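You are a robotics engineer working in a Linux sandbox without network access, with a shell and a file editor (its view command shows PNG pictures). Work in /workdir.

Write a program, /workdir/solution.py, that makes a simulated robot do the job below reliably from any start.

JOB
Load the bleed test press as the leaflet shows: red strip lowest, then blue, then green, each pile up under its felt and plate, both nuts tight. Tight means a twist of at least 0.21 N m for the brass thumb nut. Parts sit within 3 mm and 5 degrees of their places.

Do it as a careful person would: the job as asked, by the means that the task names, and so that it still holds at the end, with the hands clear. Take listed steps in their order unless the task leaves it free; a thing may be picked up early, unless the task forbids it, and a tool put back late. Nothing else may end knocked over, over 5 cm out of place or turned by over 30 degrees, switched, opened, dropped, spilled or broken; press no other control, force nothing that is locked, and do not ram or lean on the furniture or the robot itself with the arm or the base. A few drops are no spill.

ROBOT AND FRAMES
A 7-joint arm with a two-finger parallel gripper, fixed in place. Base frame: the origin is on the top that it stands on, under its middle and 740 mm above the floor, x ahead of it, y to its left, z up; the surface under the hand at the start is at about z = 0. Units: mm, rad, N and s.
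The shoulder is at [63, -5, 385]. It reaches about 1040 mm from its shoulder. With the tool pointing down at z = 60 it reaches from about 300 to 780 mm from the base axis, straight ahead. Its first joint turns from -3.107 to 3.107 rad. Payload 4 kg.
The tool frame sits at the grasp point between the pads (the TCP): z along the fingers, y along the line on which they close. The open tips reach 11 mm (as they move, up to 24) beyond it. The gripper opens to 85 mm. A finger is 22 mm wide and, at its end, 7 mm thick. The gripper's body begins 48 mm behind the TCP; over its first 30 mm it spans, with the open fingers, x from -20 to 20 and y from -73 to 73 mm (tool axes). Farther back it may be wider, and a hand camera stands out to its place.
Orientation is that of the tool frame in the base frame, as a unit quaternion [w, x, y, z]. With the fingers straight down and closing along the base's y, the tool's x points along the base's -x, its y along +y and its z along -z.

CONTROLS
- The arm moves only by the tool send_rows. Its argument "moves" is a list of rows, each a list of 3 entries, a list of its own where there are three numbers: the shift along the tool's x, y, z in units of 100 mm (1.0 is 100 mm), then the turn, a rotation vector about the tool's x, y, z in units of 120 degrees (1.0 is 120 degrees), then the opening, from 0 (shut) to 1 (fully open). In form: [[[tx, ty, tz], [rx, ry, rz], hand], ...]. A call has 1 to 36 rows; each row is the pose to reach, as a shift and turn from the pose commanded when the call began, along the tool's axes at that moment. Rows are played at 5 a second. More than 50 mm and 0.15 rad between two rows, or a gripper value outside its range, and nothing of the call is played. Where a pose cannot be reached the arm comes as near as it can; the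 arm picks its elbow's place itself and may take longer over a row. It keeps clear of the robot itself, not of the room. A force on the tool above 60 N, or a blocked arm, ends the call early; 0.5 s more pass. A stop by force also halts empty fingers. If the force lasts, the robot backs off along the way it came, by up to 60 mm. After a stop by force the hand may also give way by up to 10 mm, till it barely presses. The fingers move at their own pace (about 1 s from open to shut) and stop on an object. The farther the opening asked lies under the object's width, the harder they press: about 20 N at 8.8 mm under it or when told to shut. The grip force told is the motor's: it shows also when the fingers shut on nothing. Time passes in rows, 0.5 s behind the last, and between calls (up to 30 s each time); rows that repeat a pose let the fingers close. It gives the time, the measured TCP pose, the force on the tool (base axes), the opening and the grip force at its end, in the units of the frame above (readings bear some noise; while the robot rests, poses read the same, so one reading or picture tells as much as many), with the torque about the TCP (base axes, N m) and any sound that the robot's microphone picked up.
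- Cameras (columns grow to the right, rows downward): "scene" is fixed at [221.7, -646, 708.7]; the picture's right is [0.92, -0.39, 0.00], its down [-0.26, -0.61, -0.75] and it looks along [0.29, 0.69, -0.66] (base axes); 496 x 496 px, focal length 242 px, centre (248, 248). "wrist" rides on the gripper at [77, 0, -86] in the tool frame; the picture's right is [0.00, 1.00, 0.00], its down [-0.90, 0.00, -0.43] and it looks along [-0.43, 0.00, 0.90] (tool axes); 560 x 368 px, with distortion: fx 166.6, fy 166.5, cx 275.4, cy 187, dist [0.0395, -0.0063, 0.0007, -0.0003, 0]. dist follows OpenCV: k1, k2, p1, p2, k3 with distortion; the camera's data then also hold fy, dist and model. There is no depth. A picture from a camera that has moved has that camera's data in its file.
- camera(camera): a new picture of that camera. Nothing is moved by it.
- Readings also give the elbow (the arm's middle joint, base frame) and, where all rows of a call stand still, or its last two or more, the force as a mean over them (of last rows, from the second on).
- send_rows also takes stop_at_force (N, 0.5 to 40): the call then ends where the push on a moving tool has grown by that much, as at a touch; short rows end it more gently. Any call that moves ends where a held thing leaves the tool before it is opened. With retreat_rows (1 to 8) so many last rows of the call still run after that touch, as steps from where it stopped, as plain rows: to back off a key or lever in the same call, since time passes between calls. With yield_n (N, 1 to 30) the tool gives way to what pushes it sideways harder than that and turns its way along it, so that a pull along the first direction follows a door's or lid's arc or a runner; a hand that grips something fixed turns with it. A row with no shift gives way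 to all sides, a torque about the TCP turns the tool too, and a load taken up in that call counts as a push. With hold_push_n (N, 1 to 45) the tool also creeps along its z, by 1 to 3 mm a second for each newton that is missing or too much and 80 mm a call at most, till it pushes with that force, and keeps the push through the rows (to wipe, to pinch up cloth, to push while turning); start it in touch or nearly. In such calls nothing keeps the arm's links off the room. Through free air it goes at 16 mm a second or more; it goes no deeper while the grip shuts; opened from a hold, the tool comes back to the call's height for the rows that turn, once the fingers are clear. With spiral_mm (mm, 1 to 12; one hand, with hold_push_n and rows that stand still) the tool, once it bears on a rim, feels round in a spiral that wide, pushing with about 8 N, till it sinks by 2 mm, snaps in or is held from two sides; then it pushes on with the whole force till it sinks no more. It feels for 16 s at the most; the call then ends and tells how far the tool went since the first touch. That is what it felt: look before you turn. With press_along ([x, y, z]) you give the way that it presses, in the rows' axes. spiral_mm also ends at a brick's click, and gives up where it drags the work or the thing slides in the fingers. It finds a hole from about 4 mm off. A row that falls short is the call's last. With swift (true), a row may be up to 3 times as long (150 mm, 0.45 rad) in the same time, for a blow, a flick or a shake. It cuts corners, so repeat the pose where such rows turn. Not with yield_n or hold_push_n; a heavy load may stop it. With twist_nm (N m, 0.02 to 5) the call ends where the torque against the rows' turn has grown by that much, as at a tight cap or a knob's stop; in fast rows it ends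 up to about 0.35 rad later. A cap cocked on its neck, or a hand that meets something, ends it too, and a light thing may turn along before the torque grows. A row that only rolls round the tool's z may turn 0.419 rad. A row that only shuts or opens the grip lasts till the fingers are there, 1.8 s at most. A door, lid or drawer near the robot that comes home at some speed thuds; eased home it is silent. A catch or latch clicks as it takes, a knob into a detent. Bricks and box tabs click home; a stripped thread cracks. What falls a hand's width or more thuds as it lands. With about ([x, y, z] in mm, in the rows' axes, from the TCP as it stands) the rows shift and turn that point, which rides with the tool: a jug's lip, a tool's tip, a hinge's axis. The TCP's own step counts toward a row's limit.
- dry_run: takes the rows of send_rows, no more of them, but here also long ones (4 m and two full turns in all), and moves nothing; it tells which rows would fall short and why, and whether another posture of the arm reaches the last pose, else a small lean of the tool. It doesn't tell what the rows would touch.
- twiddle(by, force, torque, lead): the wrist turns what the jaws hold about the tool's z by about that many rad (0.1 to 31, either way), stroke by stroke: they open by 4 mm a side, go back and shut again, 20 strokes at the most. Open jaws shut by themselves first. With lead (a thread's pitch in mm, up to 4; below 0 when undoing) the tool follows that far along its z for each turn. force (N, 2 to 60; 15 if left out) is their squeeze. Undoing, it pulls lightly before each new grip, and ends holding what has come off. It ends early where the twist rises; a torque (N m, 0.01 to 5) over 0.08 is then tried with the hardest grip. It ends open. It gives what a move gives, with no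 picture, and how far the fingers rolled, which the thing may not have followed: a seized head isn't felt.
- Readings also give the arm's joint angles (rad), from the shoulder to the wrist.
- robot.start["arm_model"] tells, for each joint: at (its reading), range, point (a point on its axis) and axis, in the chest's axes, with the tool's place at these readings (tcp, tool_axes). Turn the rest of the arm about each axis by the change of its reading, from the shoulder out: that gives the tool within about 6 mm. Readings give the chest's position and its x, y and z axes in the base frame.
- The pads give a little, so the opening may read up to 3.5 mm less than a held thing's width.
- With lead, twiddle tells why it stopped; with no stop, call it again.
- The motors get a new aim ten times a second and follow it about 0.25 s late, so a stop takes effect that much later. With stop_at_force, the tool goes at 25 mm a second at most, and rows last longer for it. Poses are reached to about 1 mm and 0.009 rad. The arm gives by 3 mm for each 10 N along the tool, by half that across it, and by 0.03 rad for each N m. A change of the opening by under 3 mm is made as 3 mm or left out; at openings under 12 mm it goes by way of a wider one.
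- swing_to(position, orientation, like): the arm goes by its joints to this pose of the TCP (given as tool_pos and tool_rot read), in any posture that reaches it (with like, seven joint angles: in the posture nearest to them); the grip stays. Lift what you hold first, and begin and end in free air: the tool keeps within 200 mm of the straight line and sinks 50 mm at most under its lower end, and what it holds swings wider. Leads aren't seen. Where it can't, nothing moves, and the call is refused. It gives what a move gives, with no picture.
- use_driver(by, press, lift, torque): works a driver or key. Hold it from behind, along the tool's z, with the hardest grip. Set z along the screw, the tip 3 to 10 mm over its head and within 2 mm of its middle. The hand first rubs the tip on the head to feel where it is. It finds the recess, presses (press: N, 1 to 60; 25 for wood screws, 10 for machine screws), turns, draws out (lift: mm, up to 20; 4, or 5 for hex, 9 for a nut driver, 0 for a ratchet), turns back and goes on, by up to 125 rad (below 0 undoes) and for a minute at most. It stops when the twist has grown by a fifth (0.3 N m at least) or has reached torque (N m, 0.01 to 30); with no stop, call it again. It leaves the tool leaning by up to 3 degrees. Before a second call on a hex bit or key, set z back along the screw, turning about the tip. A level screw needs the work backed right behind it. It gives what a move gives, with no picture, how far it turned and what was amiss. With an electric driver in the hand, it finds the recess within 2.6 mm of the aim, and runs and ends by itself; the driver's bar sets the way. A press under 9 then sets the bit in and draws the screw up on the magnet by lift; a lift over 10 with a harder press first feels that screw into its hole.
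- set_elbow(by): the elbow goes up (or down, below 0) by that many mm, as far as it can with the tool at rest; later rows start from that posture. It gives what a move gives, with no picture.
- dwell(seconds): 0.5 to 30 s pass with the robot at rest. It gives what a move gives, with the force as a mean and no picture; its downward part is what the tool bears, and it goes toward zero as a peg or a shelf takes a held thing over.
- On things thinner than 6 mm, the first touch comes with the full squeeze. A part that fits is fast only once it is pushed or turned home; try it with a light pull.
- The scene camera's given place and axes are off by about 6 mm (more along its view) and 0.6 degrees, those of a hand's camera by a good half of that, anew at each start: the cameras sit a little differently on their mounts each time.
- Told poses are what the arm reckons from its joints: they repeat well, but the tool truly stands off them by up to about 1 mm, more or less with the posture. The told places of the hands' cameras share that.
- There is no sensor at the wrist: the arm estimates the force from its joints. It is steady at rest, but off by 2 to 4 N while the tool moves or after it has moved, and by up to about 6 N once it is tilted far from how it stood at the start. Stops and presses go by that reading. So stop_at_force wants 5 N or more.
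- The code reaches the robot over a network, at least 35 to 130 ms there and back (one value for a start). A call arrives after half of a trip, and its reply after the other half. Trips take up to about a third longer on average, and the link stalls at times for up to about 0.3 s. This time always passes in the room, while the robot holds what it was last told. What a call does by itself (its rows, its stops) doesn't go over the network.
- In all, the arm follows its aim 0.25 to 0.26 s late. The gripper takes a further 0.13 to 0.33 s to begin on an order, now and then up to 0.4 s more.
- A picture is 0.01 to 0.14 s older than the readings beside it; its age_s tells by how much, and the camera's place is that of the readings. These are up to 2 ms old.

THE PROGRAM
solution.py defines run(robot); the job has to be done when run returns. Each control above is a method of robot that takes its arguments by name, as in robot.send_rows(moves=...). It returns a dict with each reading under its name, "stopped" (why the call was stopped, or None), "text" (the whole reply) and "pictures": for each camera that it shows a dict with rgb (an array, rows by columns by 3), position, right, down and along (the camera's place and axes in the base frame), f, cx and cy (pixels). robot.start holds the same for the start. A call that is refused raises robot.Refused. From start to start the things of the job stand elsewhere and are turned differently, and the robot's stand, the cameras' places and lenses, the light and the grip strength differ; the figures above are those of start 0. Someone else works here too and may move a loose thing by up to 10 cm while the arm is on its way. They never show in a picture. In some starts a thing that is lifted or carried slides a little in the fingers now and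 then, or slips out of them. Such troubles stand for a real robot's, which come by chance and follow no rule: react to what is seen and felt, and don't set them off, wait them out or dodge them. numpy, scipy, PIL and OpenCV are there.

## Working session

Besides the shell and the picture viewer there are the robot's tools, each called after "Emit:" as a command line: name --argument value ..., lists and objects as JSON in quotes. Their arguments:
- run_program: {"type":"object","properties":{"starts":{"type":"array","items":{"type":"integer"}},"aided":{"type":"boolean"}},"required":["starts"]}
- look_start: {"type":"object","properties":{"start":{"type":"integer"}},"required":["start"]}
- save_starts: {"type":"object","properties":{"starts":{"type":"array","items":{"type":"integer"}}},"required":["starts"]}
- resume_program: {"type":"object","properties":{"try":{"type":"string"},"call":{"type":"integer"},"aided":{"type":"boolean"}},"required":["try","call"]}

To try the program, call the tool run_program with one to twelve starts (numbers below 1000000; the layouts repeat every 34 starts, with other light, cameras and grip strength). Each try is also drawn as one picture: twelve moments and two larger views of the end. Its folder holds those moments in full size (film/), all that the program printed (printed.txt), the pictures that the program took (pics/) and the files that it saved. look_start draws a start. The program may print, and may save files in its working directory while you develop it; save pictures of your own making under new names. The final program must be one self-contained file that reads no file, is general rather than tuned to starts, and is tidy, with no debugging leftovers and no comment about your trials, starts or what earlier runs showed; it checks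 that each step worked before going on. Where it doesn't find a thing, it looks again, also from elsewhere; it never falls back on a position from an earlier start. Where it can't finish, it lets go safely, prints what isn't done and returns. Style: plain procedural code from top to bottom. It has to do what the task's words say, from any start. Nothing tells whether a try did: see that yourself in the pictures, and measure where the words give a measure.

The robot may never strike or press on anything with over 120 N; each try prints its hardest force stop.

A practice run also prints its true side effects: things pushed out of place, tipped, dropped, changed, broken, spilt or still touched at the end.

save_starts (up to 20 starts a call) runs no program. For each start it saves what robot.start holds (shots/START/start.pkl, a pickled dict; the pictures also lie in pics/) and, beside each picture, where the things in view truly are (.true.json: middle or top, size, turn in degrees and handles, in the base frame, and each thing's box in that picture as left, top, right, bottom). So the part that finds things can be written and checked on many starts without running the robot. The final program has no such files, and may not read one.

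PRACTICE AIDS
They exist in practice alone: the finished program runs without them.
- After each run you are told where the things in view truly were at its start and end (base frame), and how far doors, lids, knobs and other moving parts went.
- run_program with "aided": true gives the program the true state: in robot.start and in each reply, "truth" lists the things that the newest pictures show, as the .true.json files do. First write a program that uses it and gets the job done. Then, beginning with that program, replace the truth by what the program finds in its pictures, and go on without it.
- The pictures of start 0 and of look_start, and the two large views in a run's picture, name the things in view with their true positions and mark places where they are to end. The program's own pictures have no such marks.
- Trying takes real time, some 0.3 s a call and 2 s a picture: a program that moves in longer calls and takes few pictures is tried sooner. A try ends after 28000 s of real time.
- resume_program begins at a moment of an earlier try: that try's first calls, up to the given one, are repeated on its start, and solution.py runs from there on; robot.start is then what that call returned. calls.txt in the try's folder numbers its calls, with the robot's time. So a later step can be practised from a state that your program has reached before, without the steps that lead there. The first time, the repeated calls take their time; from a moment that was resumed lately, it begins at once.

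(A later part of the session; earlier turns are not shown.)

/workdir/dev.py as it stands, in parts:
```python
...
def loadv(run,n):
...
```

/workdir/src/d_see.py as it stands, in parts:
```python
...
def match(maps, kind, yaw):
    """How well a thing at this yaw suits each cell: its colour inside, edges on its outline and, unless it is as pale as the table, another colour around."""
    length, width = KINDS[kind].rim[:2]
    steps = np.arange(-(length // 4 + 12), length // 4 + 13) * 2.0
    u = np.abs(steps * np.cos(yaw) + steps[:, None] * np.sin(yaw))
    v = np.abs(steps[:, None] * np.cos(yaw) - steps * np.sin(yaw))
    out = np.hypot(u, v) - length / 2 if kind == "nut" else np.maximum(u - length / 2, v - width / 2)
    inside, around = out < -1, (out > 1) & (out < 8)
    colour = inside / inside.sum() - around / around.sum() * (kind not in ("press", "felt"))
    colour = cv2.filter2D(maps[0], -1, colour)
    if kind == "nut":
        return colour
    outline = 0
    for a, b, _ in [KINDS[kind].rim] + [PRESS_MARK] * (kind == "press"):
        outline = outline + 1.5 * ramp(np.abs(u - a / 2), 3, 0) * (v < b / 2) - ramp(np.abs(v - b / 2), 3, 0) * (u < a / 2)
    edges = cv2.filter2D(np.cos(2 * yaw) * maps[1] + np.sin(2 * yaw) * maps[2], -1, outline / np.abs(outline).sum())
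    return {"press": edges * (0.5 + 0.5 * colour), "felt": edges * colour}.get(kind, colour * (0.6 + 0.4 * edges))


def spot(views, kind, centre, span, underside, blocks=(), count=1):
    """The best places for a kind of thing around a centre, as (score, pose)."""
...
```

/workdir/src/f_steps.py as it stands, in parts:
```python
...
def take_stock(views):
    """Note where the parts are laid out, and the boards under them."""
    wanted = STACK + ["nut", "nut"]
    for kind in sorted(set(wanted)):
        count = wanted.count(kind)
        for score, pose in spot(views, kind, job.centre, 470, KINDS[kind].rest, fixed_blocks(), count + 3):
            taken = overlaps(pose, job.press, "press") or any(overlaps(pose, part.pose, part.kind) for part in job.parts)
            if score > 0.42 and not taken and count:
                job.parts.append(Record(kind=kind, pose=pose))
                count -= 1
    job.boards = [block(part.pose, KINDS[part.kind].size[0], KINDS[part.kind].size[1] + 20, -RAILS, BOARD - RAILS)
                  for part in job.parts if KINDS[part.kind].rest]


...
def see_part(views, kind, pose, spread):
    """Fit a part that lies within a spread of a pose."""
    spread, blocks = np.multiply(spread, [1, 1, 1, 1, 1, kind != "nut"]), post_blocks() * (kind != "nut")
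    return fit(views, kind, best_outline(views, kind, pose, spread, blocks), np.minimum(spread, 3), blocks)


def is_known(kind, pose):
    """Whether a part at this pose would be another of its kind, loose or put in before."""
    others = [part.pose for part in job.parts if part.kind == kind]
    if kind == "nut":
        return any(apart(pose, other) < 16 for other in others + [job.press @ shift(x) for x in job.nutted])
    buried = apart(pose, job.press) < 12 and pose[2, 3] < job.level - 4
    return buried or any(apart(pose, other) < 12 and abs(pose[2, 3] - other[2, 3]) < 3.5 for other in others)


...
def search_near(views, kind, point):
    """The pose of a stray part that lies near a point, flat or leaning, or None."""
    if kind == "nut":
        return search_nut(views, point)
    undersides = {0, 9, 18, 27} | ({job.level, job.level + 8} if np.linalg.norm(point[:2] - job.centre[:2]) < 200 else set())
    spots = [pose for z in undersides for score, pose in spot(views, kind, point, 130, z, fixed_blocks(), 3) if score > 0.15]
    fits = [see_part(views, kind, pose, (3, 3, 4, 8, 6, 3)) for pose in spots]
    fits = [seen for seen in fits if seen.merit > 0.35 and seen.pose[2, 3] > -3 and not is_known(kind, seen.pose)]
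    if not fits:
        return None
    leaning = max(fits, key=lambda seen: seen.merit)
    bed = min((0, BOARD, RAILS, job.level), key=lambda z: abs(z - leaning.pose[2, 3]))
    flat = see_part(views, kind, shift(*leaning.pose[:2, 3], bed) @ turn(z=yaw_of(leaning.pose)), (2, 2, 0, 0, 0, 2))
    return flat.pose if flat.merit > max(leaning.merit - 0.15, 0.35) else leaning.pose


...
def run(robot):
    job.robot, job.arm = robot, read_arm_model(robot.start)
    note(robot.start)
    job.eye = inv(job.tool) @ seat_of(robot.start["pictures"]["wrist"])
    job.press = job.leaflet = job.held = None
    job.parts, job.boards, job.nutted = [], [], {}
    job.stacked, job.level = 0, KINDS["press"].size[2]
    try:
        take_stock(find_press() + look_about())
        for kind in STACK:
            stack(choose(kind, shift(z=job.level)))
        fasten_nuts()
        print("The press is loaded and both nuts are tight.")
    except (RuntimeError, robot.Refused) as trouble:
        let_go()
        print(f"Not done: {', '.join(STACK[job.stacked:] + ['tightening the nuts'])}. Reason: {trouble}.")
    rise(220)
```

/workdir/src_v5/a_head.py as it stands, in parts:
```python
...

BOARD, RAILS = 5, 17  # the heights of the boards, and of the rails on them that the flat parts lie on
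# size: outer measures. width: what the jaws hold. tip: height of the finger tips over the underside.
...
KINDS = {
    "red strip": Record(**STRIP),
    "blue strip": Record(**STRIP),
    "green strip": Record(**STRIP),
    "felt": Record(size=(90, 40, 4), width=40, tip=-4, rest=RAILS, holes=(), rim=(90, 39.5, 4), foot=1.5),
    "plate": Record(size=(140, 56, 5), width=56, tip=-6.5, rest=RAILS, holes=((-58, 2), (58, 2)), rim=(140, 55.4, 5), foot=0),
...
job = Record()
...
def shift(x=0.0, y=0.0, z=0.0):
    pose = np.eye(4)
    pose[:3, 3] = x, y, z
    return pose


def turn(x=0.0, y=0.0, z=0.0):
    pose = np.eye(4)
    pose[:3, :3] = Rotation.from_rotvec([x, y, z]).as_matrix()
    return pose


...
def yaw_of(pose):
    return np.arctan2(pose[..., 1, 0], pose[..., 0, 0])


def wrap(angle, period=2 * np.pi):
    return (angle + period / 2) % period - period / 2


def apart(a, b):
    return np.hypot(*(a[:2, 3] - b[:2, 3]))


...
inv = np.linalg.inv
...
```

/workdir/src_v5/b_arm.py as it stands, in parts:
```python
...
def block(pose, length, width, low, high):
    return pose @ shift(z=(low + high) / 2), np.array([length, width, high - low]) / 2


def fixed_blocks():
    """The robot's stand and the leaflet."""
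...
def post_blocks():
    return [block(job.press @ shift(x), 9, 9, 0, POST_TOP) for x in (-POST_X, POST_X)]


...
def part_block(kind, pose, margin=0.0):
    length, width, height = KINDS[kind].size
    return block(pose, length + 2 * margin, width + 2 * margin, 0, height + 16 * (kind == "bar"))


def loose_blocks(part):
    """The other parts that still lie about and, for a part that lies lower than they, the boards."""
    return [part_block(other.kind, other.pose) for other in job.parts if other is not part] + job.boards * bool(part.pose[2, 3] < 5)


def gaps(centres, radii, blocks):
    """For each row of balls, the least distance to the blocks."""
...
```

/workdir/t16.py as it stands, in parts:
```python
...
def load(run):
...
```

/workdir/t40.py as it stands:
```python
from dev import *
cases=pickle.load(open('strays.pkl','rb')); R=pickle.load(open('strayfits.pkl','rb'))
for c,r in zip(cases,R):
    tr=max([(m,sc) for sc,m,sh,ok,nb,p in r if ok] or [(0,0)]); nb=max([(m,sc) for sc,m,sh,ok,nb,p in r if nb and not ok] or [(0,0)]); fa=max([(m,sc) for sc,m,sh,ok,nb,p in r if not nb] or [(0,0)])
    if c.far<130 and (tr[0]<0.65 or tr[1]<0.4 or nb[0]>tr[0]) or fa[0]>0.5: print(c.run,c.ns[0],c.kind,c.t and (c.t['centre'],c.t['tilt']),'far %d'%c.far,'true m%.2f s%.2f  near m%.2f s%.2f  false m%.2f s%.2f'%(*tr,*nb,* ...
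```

```bash
cd /workdir && python3 t40.py | cut -c1-170; python3 drops.py 28 | cut -c1-150
```

```text
(21, 10) 19 felt ([378.0, 200.0, 31.0], 0) far 2 true m0.85 s0.73  near m0.00 s0.00  false m0.63 s0.38
(21, 13) 44 felt ([539.0, 186.0, 51.0], 0) far 7 true m0.92 s0.74  near m0.00 s0.00  false m0.63 s0.27
(21, 13) 50 felt ([540.0, 187.0, 51.0], 0) far 5 true m0.90 s0.74  near m0.00 s0.00  false m0.57 s0.25
(21, 6) 26 blue strip ([433.0, -100.0, 43.0], 0) far 1 true m0.97 s0.85  near m0.00 s0.00  false m0.55 s0.50
(21, 6) 32 blue strip ([648.0, 12.0, 23.0], 0) far 245 true m0.00 s0.00  near m0.00 s0.00  false m0.58 s0.46
(21, 8) 44 plate ([519.0, 368.0, 3.0], 0) far 117 true m0.74 s0.34  near m0.00 s0.00  false m0.14 s0.19
(21, 8) 54 plate ([522.0, 363.0, 3.0], 0) far 112 true m0.77 s0.37  near m0.00 s0.00  false m0.10 s0.21
(25, 16) 40 felt ([768.0, 315.0, 19.0], 0) far 354 true m0.00 s0.00  near m0.00 s0.00  false m0.53 s0.27
(25, 16) 95 felt ([770.0, 314.0, 19.0], 0) far 358 true m0.00 s0.00  near m0.00 s0.00  false m0.52 s0.29
(25, 16) 105 felt ([714.0, 255.0, 18.0], 22) far 289 true m0.00 s0.00  near m0.00 s0.00  false m0.51 s0.31
(25, 16) 115 felt ([763.0, 274.0, 15.0], 14) far 341 true m0.00 s0.00  near m0.00 s0.00  false m0.52 s0.30
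(27, 29) 40 blue strip ([603.0, 319.0, 23.0], 0) far 209 true m0.00 s0.00  near m0.00 s0.00  false m0.52 s0.34
(27, 29) 44 blue strip ([603.0, 319.0, 23.0], 0) far 5 true m0.72 s0.64  near m0.00 s0.00  false m0.64 s0.56
(27, 33) 23 blue strip ([656.0, 278.0, 23.0], 0) far 227 true m0.00 s0.00  near m0.00 s0.00  false m0.64 s0.49
(28, 34) 21 felt ([430.0, 97.0, 2.0], 0) far 1 true m1.00 s0.89  near m0.00 s0.00  false m0.54 s0.40
(28, 34) 49 felt ([430.0, 97.0, 2.0], 0) far 87 true m1.00 s0.89  near m0.00 s0.00  false m0.58 s0.43
(28, 34) 65 felt ([430.0, 97.0, 2.0], 0) far 195 true m0.00 s0.00  near m0.00 s0.00  false m0.77 s0.37
(28, 34) 83 felt ([430.0, 97.0, 2.0], 0) far 152 true m0.00 s0.00  near m0.72 s0.43  false m0.80 s0.52
(28, 34) 109 felt ([430.0, 97.0, 2.0], 0) far 193 true m0.00 s0.00  near m0.00 s0.00  false m0.64 s0.36
(28, 36) 31 plate ([432.0, 131.0, 3.0], 0) far 118 true m0.67 s0.27  near m0.35 s0.24  false m0.19 s0.22
(28, 36) 35 plate ([432.0, 131.0, 3.0], 0) far 2 true m0.70 s0.29  near m0.56 s0.21  false m0.27 s0.18
(28, 36) 44 blue strip ([431.0, 182.0, 6.0], 0) far 68 true m0.82 s0.60  near m0.00 s0.00  false m0.67 s0.49
(28, 36) 52 blue strip ([445.0, 135.0, 6.0], 0) far 115 true m1.00 s0.92  near m0.00 s0.00  false m0.66 s0.44
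(28, 36) 66 felt ([430.0, 249.0, 51.0], 0) far 0 true m0.97 s0.77  near m0.00 s0.00  false m0.53 s0.29
(28, 36) 94 green strip ([430.0, 240.0, 63.0], 0) far 9 true m0.95 s0.88  near m0.00 s0.00  false m0.66 s0.26
(28, 36) 104 felt ([429.0, 158.0, 2.0], 0) far 91 true m0.98 s0.87  near m0.00 s0.00  false m0.61 s0.30
(28, 36) 108 felt ([429.0, 158.0, 2.0], 0) far 1 true m0.97 s0.87  near m0.00 s0.00  false m0.58 s0.26
(28, 36) 145 felt ([429.0, 158.0, 2.0], 0) far 195 true m0.00 s0.00  near m0.00 s0.00  false m0.58 s0.30
(28, 36) 161 felt ([429.0, 158.0, 2.0], 0) far 200 true m0.00 s0.00  near m0.00 s0.00  false m0.54 s0.32
(28, 36) 189 felt ([429.0, 158.0, 2.0], 0) far 133 true m0.94 s0.70  near m0.00 s0.00  false m0.65 s0.30
(28, 38) 21 plate ([289.0, 441.0, 3.0], 180) far 88 true m0.71 s0.17  near m0.20 s0.16  false m0.00 s0.20
(28, 38) 31 plate ([289.0, 441.0, 3.0], 180) far 0 true m0.75 s0.28  near m0.57 s0.21  false m0.45 s0.19
(28, 38) 71 felt ([274.0, 428.0, 2.0], 180) far 73 true m0.89 s0.85  near m0.00 s0.00  false m0.57 s0.31
(28, 38) 75 felt ([327.0, 430.0, 2.0], 180) far 125 true m0.98 s0.88  near m0.00 s0.00  false m0.56 s0.34
(28, 38) 79 felt ([327.0, 430.0, 2.0], 180) far 8 true m1.00 s0.87  near m0.00 s0.00  false m0.61 s0.30
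(28, 38) 91 felt ([327.0, 430.0, 2.0], 180) far 185 true m0.00 s0.00  near m0.00 s0.00  false m0.61 s0.32
(28, 38) 101 felt ([327.0, 430.0, 2.0], 180) far 236 true m0.00 s0.00  near m0.00 s0.00  false m0.61 s0.26
(28, 38) 120 felt ([327.0, 430.0, 2.0], 180) far 302 true m0.00 s0.00  near m0.00 s0.00  false m0.60 s0.32
(28, 38) 128 felt ([327.0, 430.0, 2.0], 180) far 364 true m0.00 s0.00  near m0.00 s0.00  false m0.62 s0.26
(28, 38) 136 felt ([327.0, 430.0, 2.0], 180) far 384 true m0.00 s0.00  near m0.00 s0.00  false m0.61 s0.27
(28, 38) 144 felt ([327.0, 430.0, 2.0], 180) far 384 true m0.00 s0.00  near m0.00 s0.00  false m0.66 s0.30
(28, 38) 152 felt ([327.0, 430.0, 2.0], 180) far 291 true m0.00 s0.00  near m0.00 s0.00  false m0.59 s0.32
(28, 40) 17 felt ([429.0, -158.0, 12.0], 30) far 58 true m0.83 s0.39  near m0.00 s0.00  false m0.75 s0.41
(28, 40) 21 felt ([429.0, -158.0, 12.0], 30) far 0 true m0.94 s0.34  near m0.00 s0.00  false m0.72 s0.35
(28, 40) 35 felt ([429.0, -158.0, 12.0], 30) far 82 true m1.00 s0.67  near m0.00 s0.00  false m0.68 s0.37
(28, 42) 17 felt ([519.0, 336.0, 2.0], 0) far 86 true m1.00 s0.87  near m0.66 s0.40  false m0.65 s0.38
(28, 42) 21 felt ([519.0, 336.0, 2.0], 0) far 1 true m0.98 s0.85  near m0.00 s0.00  false m0.71 s0.39
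(28, 42) 31 plate ([520.0, 340.0, 3.0], 0) far 90 true m0.83 s0.30  near m0.66 s0.28  false m0.33 s0.25
(28, 42) 82 felt ([545.0, 360.0, 2.0], 180) far 256 true m0.00 s0.00  near m0.00 s0.00  false m0.55 s0.45
(28, 44) 19 felt ([380.0, 199.0, 31.0], 0) far 1 true m0.89 s0.39  near m0.00 s0.00  false m0.57 s0.40
(28, 44) 43 felt ([383.0, 128.0, 11.0], 19) far 72 true m0.94 s0.65  near m0.00 s0.00  false m0.59 s0.32
(28, 44) 47 felt ([383.0, 128.0, 11.0], 19) far 9 true m0.97 s0.70  near m0.00 s0.00  false m0.54 s0.28
(28, 44) 51 felt ([395.0, 127.0, 2.0], 0) far 74 true m0.96 s0.70  near m0.00 s0.00  false m0.65 s0.29
(28, 44) 55 felt ([395.0, 127.0, 2.0], 0) far 49 true m0.96 s0.38  near m0.00 s0.00  false m0.60 s0.29
(28, 44) 59 felt ([432.0, 105.0, 2.0], 0) far 108 true m0.95 s0.46  near m0.00 s0.00  false m0.58 s0.36
(28, 44) 63 felt ([432.0, 105.0, 2.0], 0) far 16 true m1.00 s0.84  near m0.00 s0.00  false m0.62 s0.31
(28, 44) 73 felt ([432.0, 105.0, 2.0], 0) far 123 true m0.98 s0.44  near m0.00 s0.00  false m0.59 s0.24
(28, 44) 81 felt ([432.0, 105.0, 2.0], 0) far 73 true m0.92 s0.85  near m0.00 s0.00  false m0.61 s0.29
(28, 44) 101 felt ([432.0, 105.0, 2.0], 0) far 79 true m0.98 s0.83  near m0.00 s0.00  false m0.60 s0.26
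(28, 46) 17 felt ([1.0, -381.0, 17.0], 8) far 250 true m0.00 s0.00  near m0.00 s0.00  false m0.68 s0.43
(28, 46) 42 felt ([4.0, -441.0, 18.0], 21) far 3 true m1.00 s0.86  near m0.00 s0.00  false m0.56 s0.23
(28, 46) 48 felt ([-2.0, -413.0, 10.0], 0) far 233 true m0.00 s0.00  near m0.00 s0.00  false m0.52 s0.32
(28, 46) 52 felt ([-2.0, -413.0, 10.0], 0) far 29 true m1.00 s0.93  near m0.00 s0.00  false m0.56 s0.24
(28, 48) 52 felt ([542.0, 122.0, 24.0], 29) far 3 true m0.95 s0.51  near m0.00 s0.00  false m0.67 s0.35
(28, 48) 58 felt ([539.0, 119.0, 23.0], 27) far 135 true m0.95 s0.40  near m0.00 s0.00  false m0.56 s0.34
(28, 48) 62 felt ([539.0, 119.0, 23.0], 27) far 5 true m0.98 s0.54  near m0.00 s0.00  false m0.65 s0.33
(28, 48) 99 plate ([428.0, 124.0, 3.0], 0) far 11 true m0.82 s0.34  near m0.00 s0.00  false m0.00 s0.00
(28, 48) 107 plate ([378.0, 95.0, 3.0], 0) far 2 true m0.65 s0.32  near m0.00 s0.00  false m0.08 s0.21
(28, 48) 132 felt ([474.0, 105.0, 2.0], 0) far 9 true m1.00 s0.87  near m0.00 s0.00  false m0.52 s0.26
(28, 48) 140 felt ([474.0, 105.0, 2.0], 0) far 142 true m0.96 s0.51  near m0.00 s0.00  false m0.56 s0.32
(28, 48) 195 felt ([456.0, 99.0, 2.0], 0) far 212 true m0.00 s0.00  near m0.00 s0.00  false m0.57 s0.29
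(28, 50) 46 plate ([469.0, 127.0, 3.0], 0) far 81 true m0.85 s0.25  near m0.00 s0.00  false m0.13 s0.16
(28, 50) 50 plate ([469.0, 127.0, 3.0], 0) far 14 true m0.77 s0.27  near m0.00 s0.00  false m0.00 s0.00
(28, 50) 54 plate ([411.0, 127.0, 3.0], 0) far 75 true m0.74 s0.37  near m0.00 s0.00  false m0.17 s0.16
(28, 50) 58 plate ([411.0, 127.0, 3.0], 0) far 1 true m0.81 s0.35  near m0.00 s0.00  false m0.00 s0.00
(28, 50) 62 plate ([352.0, 126.0, 3.0], 0) far 107 true m0.83 s0.36  near m0.12 s0.25  false m0.08 s0.16
(28, 50) 66 plate ([352.0, 126.0, 3.0], 0) far 1 true m0.79 s0.37  near m0.63 s0.23  false m0.21 s0.32
(28, 50) 72 felt ([431.0, 203.0, 51.0], 0) far 3 true m0.98 s0.72  near m0.00 s0.00  false m0.55 s0.29
(28, 50) 116 plate ([503.0, 120.0, 3.0], 180) far 107 true m0.81 s0.23  near m0.00 s0.00  false m0.00 s0.00
(28, 50) 120 plate ([503.0, 120.0, 3.0], 180) far 8 true m0.77 s0.21  near m0.00 s0.00  false m0.20 s0.16
(28, 50) 126 felt ([431.0, 207.0, 70.0], 0) far 7 true m0.88 s0.78  near m0.00 s0.00  false m0.58 s0.25
(28, 50) 132 felt ([431.0, 211.0, 70.0], 0) far 11 true m0.97 s0.80  near m0.00 s0.00  false m0.55 s0.28
(28, 50) 138 felt ([431.0, 224.0, 70.0], 0) far 24 true m0.97 s0.80  near m0.00 s0.00  false m0.62 s0.24
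(28, 50) 144 felt ([431.0, 228.0, 70.0], 0) far 28 true m0.97 s0.81  near m0.00 s0.00  false m0.59 s0.28
(28, 50) 150 felt ([426.0, 269.0, 8.0], 164) far 70 true m0.25 s0.37  near m0.00 s0.00  false m0.59 s0.25
(28, 50) 188 felt ([426.0, 269.0, 8.0], 164) far 118 true m1.00 s0.74  near m0.00 s0.00  false m0.57 s0.32
(28, 50) 192 felt ([405.0, 267.0, 8.0], 163) far 72 true m0.92 s0.72  near m0.00 s0.00  false m0.58 s0.27
(28, 50) 200 felt ([378.0, 271.0, 8.0], 163) far 89 true m0.98 s0.79  near m0.00 s0.00  false m0.55 s0.27
(28, 52) 13 red strip ([509.0, 101.0, 6.0], 180) far 88 true m0.00 s0.00  near m0.00 s0.00  false m0.00 s0.00
(28, 52) 17 red strip ([509.0, 101.0, 6.0], 180) far 43 true m0.04 s0.15  near m0.00 s0.00  false m0.00 s0.00
(28, 54) 34 blue strip ([200.0, -670.0, 23.0], 0) far 240 true m0.00 s0.00  near m0.00 s0.00  false m0.57 s0.38
(28, 54) 48 felt ([129.0, -428.0, 11.0], 28) far 71 true m0.91 s0.51  near m0.69 s0.30  false m0.56 s0.25
(28, 54) 52 felt ([129.0, -428.0, 11.0], 28) far 2 true m0.95 s0.36  near m0.55 s0.32  false m0.32 s0.36
(28, 54) 56 felt ([129.0, -444.0, 10.0], 24) far 73 true m0.96 s0.64  near m0.00 s0.00  false m0.56 s0.29
(28, 54) 64 felt ([121.0, -476.0, 2.0], 0) far 92 true m0.94 s0.86  near m0.00 s0.00  false m0.58 s0.36
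(28, 66) 34 blue strip ([463.0, 152.0, 6.0], 0) far 103 true m1.00 s0.91  near m0.00 s0.00  false m0.62 s0.52
(28, 66) 48 felt ([430.0, 250.0, 51.0], 0) far 0 true m0.94 s0.69  near m0.00 s0.00  false m0.67 s0.28
(28, 66) 54 plate ([431.0, 250.0, 55.0], 0) far 1 true m0.76 s0.34  near m0.00 s0.00  false m0.09 s0.16
(28, 66) 64 felt ([430.0, 176.0, 2.0], 0) far 74 true m1.00 s0.41  near m0.00 s0.00  false m0.58 s0.26
(28, 66) 68 felt ([430.0, 176.0, 2.0], 0) far 0 true m1.00 s0.86  near m0.00 s0.00  false m0.55 s0.29
(28, 66) 72 felt ([475.0, 150.0, 2.0], 0) far 109 true m1.00 s0.46  near m0.00 s0.00  false m0.57 s0.24
(28, 66) 76 felt ([475.0, 150.0, 2.0], 0) far 8 true m1.00 s0.87  near m0.00 s0.00  false m0.52 s0.40
(28, 66) 93 felt ([475.0, 150.0, 2.0], 0) far 249 true m0.00 s0.00  near m0.00 s0.00  false m0.67 s0.23
(28, 66) 109 felt ([475.0, 150.0, 2.0], 0) far 145 true m0.00 s0.00  near m0.71 s0.43  false m0.61 s0.35
(28, 66) 125 felt ([475.0, 150.0, 2.0], 0) far 243 true m0.00 s0.00  near m0.00 s0.00  false m0.54 s0.28
(28, 66) 133 felt ([475.0, 150.0, 2.0], 0) far 300 true m0.00 s0.00  near m0.00 s0.00  false m0.56 s0.28
(28, 66) 141 felt ([475.0, 150.0, 2.0], 0) far 239 true m0.00 s0.00  near m0.00 s0.00  false m0.62 s0.28
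34 t130 felt cross u 0.13  WRONG nopick WRONG nopick WRONG drag WRONG drag WRONG drag .. WRONG
36 t107 red strip cross u 0.20  z0t0/0 OK
36 t257 plate cross u 0.00  z0t0/0 OK
36 t378 blue strip cross u 0.42  z0t0/0 drag z0t0/0 OK
36 t569 felt down u 0.86  z49t0/0
36 t634 plate swing u 0.29  z17t0/0 OK
36 t789 real green z17t0/0
36 t820 green strip cross u 0.91  z58t0/0 OK
36 t916 felt cross u 0.21  WRONG nopick WRONG nopick WRONG nopick WRONG drag WRONG drag .. WRONG
38 t177 plate cross u 0.87  z0t0/180 nopick z0t0/180 OK
38 t363 blue strip cross u 0.89  z38t0/0 OK
38 t538 green strip cross u 0.00  z0t0/0 OK
38 t649 felt cross u 0.87  z0t0/180 drag WRONG drag WRONG drag WRONG nopick WRONG nopick .. WRONG
40 t139 felt cross u 0.51  WRONG nopick WRONG drag WRONG drag WRONG drag WRONG drag .. WRONG
42 t133 felt cross u 0.26  z0t0/0 OK
42 t244 plate cross u 0.23  z0t0/0 OK
42 t395 felt cross u 0.84  WRONG nopick z0t0/180 drag WRONG drag WRONG nopick WRONG nopick .. WRONG
44 t98 red strip down u 0.18  z17t0/0
44 t158 felt down u 0.42  z29t0/0 OK
44 t404 felt cross u 0.31  z9t18/19 drag z0t0/0 drag WRONG nopick WRONG drag WRONG nopick .. WRONG
46 t130 felt swing u 0.24  z16t8/8 OK
46 t315 felt swing u 0.32  z17t21/21 nopick z5t0/0 nopick z5t0/0 nopick z5t0/0 nopick z5t0/0 nopick .. z9t1/0
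48 t102 red strip down u 0.76  z18t0/0 OK
48 t198 plate cross u 0.92  z11t21/159 nopick z9t26/159 OK
48 t368 blue strip down u 0.80  z38t0/0
48 t427 felt swing u 0.71  z22t29/29 nopick z22t27/27 OK
48 t606 real felt z49t0/0 TOP noput z17t0/0 TOP OK
48 t798 plate cross u 0.45  WRONG drag z0t0/0 OK
48 t1025 felt cross u 0.41  z0t0/0 drag WRONG drag WRONG nopick WRONG drag WRONG nopick .. OK
48 t1632 real felt WRONG drag WRONG nopick WRONG drag WRONG drag WRONG
50 t99 red strip cross u 0.96  z18t0/0 OK
50 t355 plate cross u 0.56  z8t28/23 drag z0t0/0 drag z0t0/0 drag z0t0/0 TOP nopick z49t0/0 OK
50 t763 green strip cross u 0.00  z17t0/0 OK
50 t909 plate cross u 0.89  z5t0/162 nopick z9t23/162 drag z0t0/180 TOP nopick z69t0/0 nopick z69t0/0 .. OK
50 t1665 real felt z6t18/164 drag z6t19/163 drag z6t20/163
52 t104 red strip cross u 0.62 
54 t172 plate swing u 0.20  z17t0/1 OK
54 t292 blue strip swing u 0.03  z17t0/0 OK
54 t404 felt cross u 0.37  z9t28/28 drag z9t24/24 drag z0t0/0 nopick z0t0/0 nopick z0t0/0 nopick .. z0t0/0
66 t103 red strip cross u 0.10  z0t0/0 OK
66 t295 blue strip swing u 0.85  z0t0/0 OK
66 t409 felt down u 0.26  z49t0/0
66 t473 plate down u 0.11  z53t0/0 OK
66 t564 felt cross u 0.38  z0t0/0 drag WRONG nopick WRONG drag WRONG drag WRONG drag .. WRONG
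```

View /workdir/start0/pics/000_wrist.png

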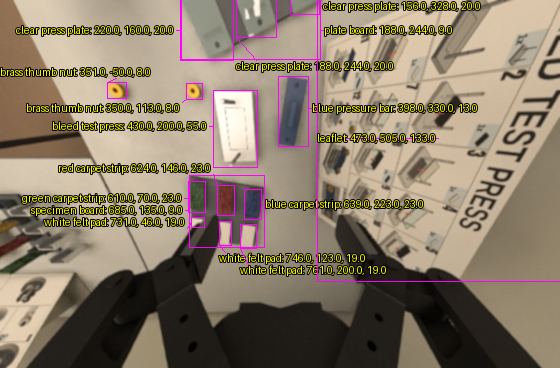

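```bash
cd /workdir && cat sv.py; python3 - <<'E'
import pickle
r=pickle.load(open('runs/028_start46/v004.pkl','rb'))
for t in r['truth']: print({k:v for k,v in t.items() if k in('name','centre','size','yaw','foot_top_z','tilt')})
E
```

```text
# sv.py run start n n n : sheet of views
from dev import *
run=(int(sys.argv[1]),int(sys.argv[2]))
ims=[]
for n in map(int,sys.argv[3:]):
    v=loadv(run,n); im=np.ascontiguousarray(v.raw); cv2.putText(im,f'{n} {v.t} {v.by[0]}',(2,12),0,0.45,(255,255,0),1); ims.append(im)
sheet(ims,'pics/a.png',3 if len(ims)>4 else 2)
{'name': 'red carpet strip', 'centre': [46.0, -396.0, 23.0], 'size': [90.0, 40.0, 11.0], 'yaw': 144.0, 'tilt': 0, 'foot_top_z': [17.0, 28.0]}
{'name': 'white felt pad', 'centre': [-9.0, -261.0, 19.0], 'size': [90.0, 40.0, 4.0], 'yaw': 144.0, 'tilt': 0, 'foot_top_z': [17.0, 21.0]}
{'name': 'clear press plate', 'centre': [433.0, -615.0, 20.0], 'size': [140.0, 56.0, 5.0], 'yaw': 152.0, 'tilt': 0, 'foot_top_z': [17.0, 22.0]}
{'name': 'blue carpet strip', 'centre': [1.0, -460.0, 23.0], 'size': [90.0, 40.0, 11.0], 'yaw': 144.0, 'tilt': 0, 'foot_top_z': [17.0, 28.0]}
{'name': 'white felt pad', 'centre': [-54.0, -324.0, 19.0], 'size': [90.0, 40.0, 4.0], 'yaw': 144.0, 'tilt': 0, 'foot_top_z': [17.0, 21.0]}
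{'name': 'clear press plate', 'centre': [390.0, -695.0, 20.0], 'size': [140.0, 56.0, 5.0], 'yaw': 152.0, 'tilt': 0, 'foot_top_z': [17.0, 22.0]}
{'name': 'green carpet strip', 'centre': [92.0, -333.0, 23.0], 'size': [90.0, 40.0, 11.0], 'yaw': 144.0, 'tilt': 0, 'foot_top_z': [17.0, 28.0]}
{'name': 'white felt pad', 'centre': [-100.0, -387.0, 19.0], 'size': [90.0, 40.0, 4.0], 'yaw': 144.0, 'tilt': 0, 'foot_top_z': [17.0, 21.0]}
{'name': 'clear press plate', 'centre': [348.0, -774.0, 20.0], 'size': [140.0, 56.0, 5.0], 'yaw': 152.0, 'tilt': 0, 'foot_top_z': [17.0, 22.0]}
{'name': 'blue pressure bar', 'centre': [108.0, -646.0, 13.0], 'size': [144.0, 44.0, 26.0], 'yaw': 143.0, 'tilt': 0, 'foot_top_z': [0.0, 26.0]}
{'name': 'brass thumb nut', 'centre': [239.0, -299.0, 8.0], 'size': [28.0, 28.0, 16.0], 'yaw': -73.0, 'tilt': 0, 'foot_top_z': [0.0, 16.0]}
{'name': 'brass thumb nut', 'centre': [263.0, -417.0, 8.0], 'size': [28.0, 28.0, 16.0], 'yaw': 68.0, 'tilt': 0, 'foot_top_z': [0.0, 16.0]}
{'name': 'bleed test press', 'centre': [191.0, -544.0, 55.0], 'size': [160.0, 85.0, 110.0], 'yaw': 135.0, 'tilt': 0, 'foot_top_z': [0.0, 110.0]}
{'name': 'plate board', 'centre': [390.0, -695.0, 9.0], 'size': [130.0, 240.0, 17.0], 'yaw': 152.0, 'tilt': 0, 'foot_top_z': [0.0, 17.0]}
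{'name': 'leaflet', 'centre': [-57.0, -723.0, 133.0], 'size': [420.0, 193.0, 265.0], 'yaw': 135.0, 'tilt': 0, 'foot_top_z': [0.0, 265.0]}
{'name': 'specimen board', 'centre': [-4.0, -360.0, 9.0], 'size': [230.0, 210.0, 17.0], 'yaw': 144.0, 'tilt': 0, 'foot_top_z': [0.0, 17.0]}
```

```bash
cd /workdir && cat > t42.py <<'E'
from dev import *
cases=pickle.load(open('strays.pkl','rb')); R=pickle.load(open('strayfits.pkl','rb'))
for c,r in zip(cases,R):
    F=[(m,sc,p) for sc,m,sh,ok,nb,p in r if not nb and m>(0.64 if c.kind=='felt' else 0.45)]
    if not F: continue
    v=loadv(c.run,c.ns[-1]); m,sc,p=max(F,key=lambda f:f[0])
    t=min(v.truth,key=lambda t:np.hypot(*(p[:2,3]-t['centre'][:2])))
    print(c.run,c.ns[0],c.kind,'m%.2f s%.2f'%(m,sc),t['name'][-10:],np.round((inv(shift(*t['centre'][:2])@turn(z=np.radians(t['yaw'])))@p)[:3,3]),'yaw %.0f tilt %.0f'%(wrap(np.degrees(yaw_of(p))-t['yaw'],180),np.degrees(np.arccos(p[2,2]))),'level',job.level)
E
python3 t42.py
```

```text
(21, 6) 26 blue strip m0.55 s0.50 essure bar [29. -2.  3.] yaw 0 tilt 9 level 38
(21, 6) 32 blue strip m0.58 s0.46 essure bar [29. -3.  5.] yaw -0 tilt 9 level 38
(27, 29) 40 blue strip m0.52 s0.34 essure bar [-29.  -1.  12.] yaw -1 tilt 19 level 38
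(27, 29) 44 blue strip m0.64 s0.56 essure bar [28. -0.  6.] yaw 1 tilt 3 level 38
(27, 33) 23 blue strip m0.64 s0.49 essure bar [29.  1.  5.] yaw -0 tilt 10 level 38
(28, 34) 65 felt m0.77 s0.37 rpet strip [61. -4. 13.] yaw -90 tilt 10 level 29
(28, 34) 83 felt m0.80 s0.52 rpet strip [62. -4.  8.] yaw 89 tilt 22 level 29
(28, 34) 109 felt m0.64 s0.36 rpet strip [-59.  -2.  10.] yaw -90 tilt 16 level 29
(28, 36) 44 blue strip m0.67 s0.49 essure bar [-27.   2.   4.] yaw 1 tilt 9 level 38
(28, 36) 52 blue strip m0.66 s0.44 essure bar [-26.   2.   5.] yaw 1 tilt 9 level 38
(28, 36) 94 green strip m0.66 s0.26 rpet strip [ 5. -4. 16.] yaw 1 tilt 15 level 58
(28, 36) 189 felt m0.65 s0.30 e felt pad [-28.  32.  84.] yaw -0 tilt 5 level 69
(28, 38) 31 plate m0.45 s0.19 ress plate [-6. -2. 27.] yaw -2 tilt 24 level 33
(28, 38) 57 green strip m0.47 s0.26 rpet strip [-2. 16. 50.] yaw -0 tilt 37 level 58
(28, 38) 144 felt m0.66 s0.30  thumb nut [-17. -65.   3.] yaw 78 tilt 15 level 69
(28, 40) 17 felt m0.75 s0.41 test press [-61.  -3.  18.] yaw 90 tilt 28 level 29
(28, 40) 21 felt m0.72 s0.35 rpet strip [-66.   2.   8.] yaw -89 tilt 24 level 29
(28, 40) 35 felt m0.68 s0.37 test press [62. -3.  7.] yaw 90 tilt 29 level 29
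(28, 42) 17 felt m0.65 s0.38 test press [-61.  -3.  17.] yaw -88 tilt 26 level 29
(28, 42) 21 felt m0.71 s0.39 test press [-60.   4.  21.] yaw 89 tilt 26 level 29
(28, 44) 51 felt m0.65 s0.29 e felt pad [  8. -39.   3.] yaw 1 tilt 2 level 69
(28, 46) 17 felt m0.68 s0.43 test press [-61.  -3.   9.] yaw 89 tilt 16 level 29
(28, 48) 52 felt m0.67 s0.35 rpet strip [56. -1. 15.] yaw -88 tilt 12 level 49
(28, 48) 62 felt m0.65 s0.33 rpet strip [57. -2. 19.] yaw -88 tilt 11 level 49
(28, 54) 34 blue strip m0.57 s0.38 essure bar [-28.  -3.  12.] yaw -2 tilt 20 level 38
(28, 66) 34 blue strip m0.62 s0.52 essure bar [27. -2.  5.] yaw 0 tilt 6 level 38
(28, 66) 48 felt m0.67 s0.28 rpet strip [ 34. -22.  14.] yaw 0 tilt 3 level 49
(28, 66) 93 felt m0.67 s0.23 leaflet [-84. -78.  15.] yaw -4 tilt 44 level 69
```

```bash
cd /workdir && cp -r src src_v6 && python3 - <<'E'
import re
def sub(f,a,b):
    s=open(f).read(); assert s.count(a)==1,(f,a,s.count(a)); open(f,'w').write(s.replace(a,b))
sub('src/a_head.py','BOARD, RAILS = 5, 17','BOARD, RAILS = 8, 17')
sub('src/d_see.py','''    """How well a thing at this yaw suits each cell: its colour inside, edges on its outline and, unless it is as pale as the table, another colour around."""''',
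'''    """How well a thing at this yaw suits each cell.

    That asks for its colour inside, edges on its outline and, unless it is as pale as the table, another colour around.
    """''')
sub('src/b_arm.py','''def loose_blocks(part):
    """The other parts that still lie about and, for a part that lies lower than they, the boards."""
    return [part_block(other.kind, other.pose) for other in job.parts if other is not part] + job.boards * bool(part.pose[2, 3] < 5)
''','''def bed_blocks(part):
    """The piece of board and the two rails under a part that is laid out on them."""
    length, width, _ = KINDS[part.kind].size
    rails = [block(part.pose @ shift(side * 0.275 * length), 7, 0.7 * width, -RAILS, 0) for side in (-1, 1)]
    return rails + [block(part.pose, min(length + 16, 130), width + 20, -RAILS, BOARD - RAILS)]


def loose_blocks(part):
    """The other parts that still lie about, and those of the boards, the rails and the press that stand higher than this one lies."""
    beds = [(pose, half) for pose, half in job.beds + [block(job.press, 166, 91, 0, 18)] if pose[2, 3] + half[2] > part.pose[2, 3] + 3]
    return beds + [part_block(other.kind, other.pose) for other in job.parts if other is not part]
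''')
sub('src/f_steps.py','''    job.boards = [block(part.pose, KINDS[part.kind].size[0], KINDS[part.kind].size[1] + 20, -RAILS, BOARD - RAILS)
                  for part in job.parts if KINDS[part.kind].rest]
''','''    job.beds = [bed for part in job.parts if KINDS[part.kind].rest for bed in bed_blocks(part)]
''')
sub('src/f_steps.py','job.parts, job.boards, job.nutted','job.parts, job.beds, job.nutted')
sub('src/f_steps.py','''    """Whether a part at this pose would be another of its kind, loose or put in before."""
''','''    """Whether what looks like a part at this pose is another one, loose or put in before, or an end of the press or the bar."""
''')
sub('src/f_steps.py','''    buried = apart(pose, job.press) < 12 and pose[2, 3] < job.level - 4
    return buried or any(''','''    solid = post_blocks() + [part_block("bar", part.pose) for part in job.parts if part.kind == "bar" and kind == "blue strip"]
    if apart(pose, job.press) < 12 and pose[2, 3] < job.level - 4 or gaps(pose[None, None, :3, 3], 0, solid) < 8:
        return True
    return any(''')
sub('src/f_steps.py','''    spots = [pose for z in undersides for score, pose in spot(views, kind, point, 130, z, fixed_blocks(), 3) if score > 0.15]
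    fits = [see_part(views, kind, pose, (3, 3, 4, 8, 6, 3)) for pose in spots]
    fits = [seen for seen in fits if seen.merit > 0.35 and seen.pose[2, 3] > -3 and not is_known(kind, seen.pose)]
''','''    spots = [found for z in undersides for found in spot(views, kind, point, 130, z, fixed_blocks(), 3)]
    spots = sorted((found for found in spots if found[0] > 0.15), key=lambda found: -found[0])
    fits = [see_part(views, kind, pose, (3, 3, 4, 8, 6, 3)) for _, pose in spots[:12]]
    least = 0.72 if kind == "felt" else 0.52
    fits = [seen for seen in fits if seen.merit > least and seen.pose[2, 3] > -3 and not is_known(kind, seen.pose)]
''')
E
grep -n "boards" src/*.py
```

```text
src/a_head.py:15:BOARD, RAILS = 8, 17  # the heights of the boards, and of the rails on them that the flat parts lie on
src/b_arm.py:120:    """The other parts that still lie about, and those of the boards, the rails and the press that stand higher than this one lies."""
src/e_plan.py:100:    room = [np.minimum(gaps(rim + np.outer([10, 30, 60], way)[:, None], 0, blocks + job.boards), 30).sum() for way in ways]
src/f_steps.py:78:    """Note where the parts are laid out, and the boards under them."""
```

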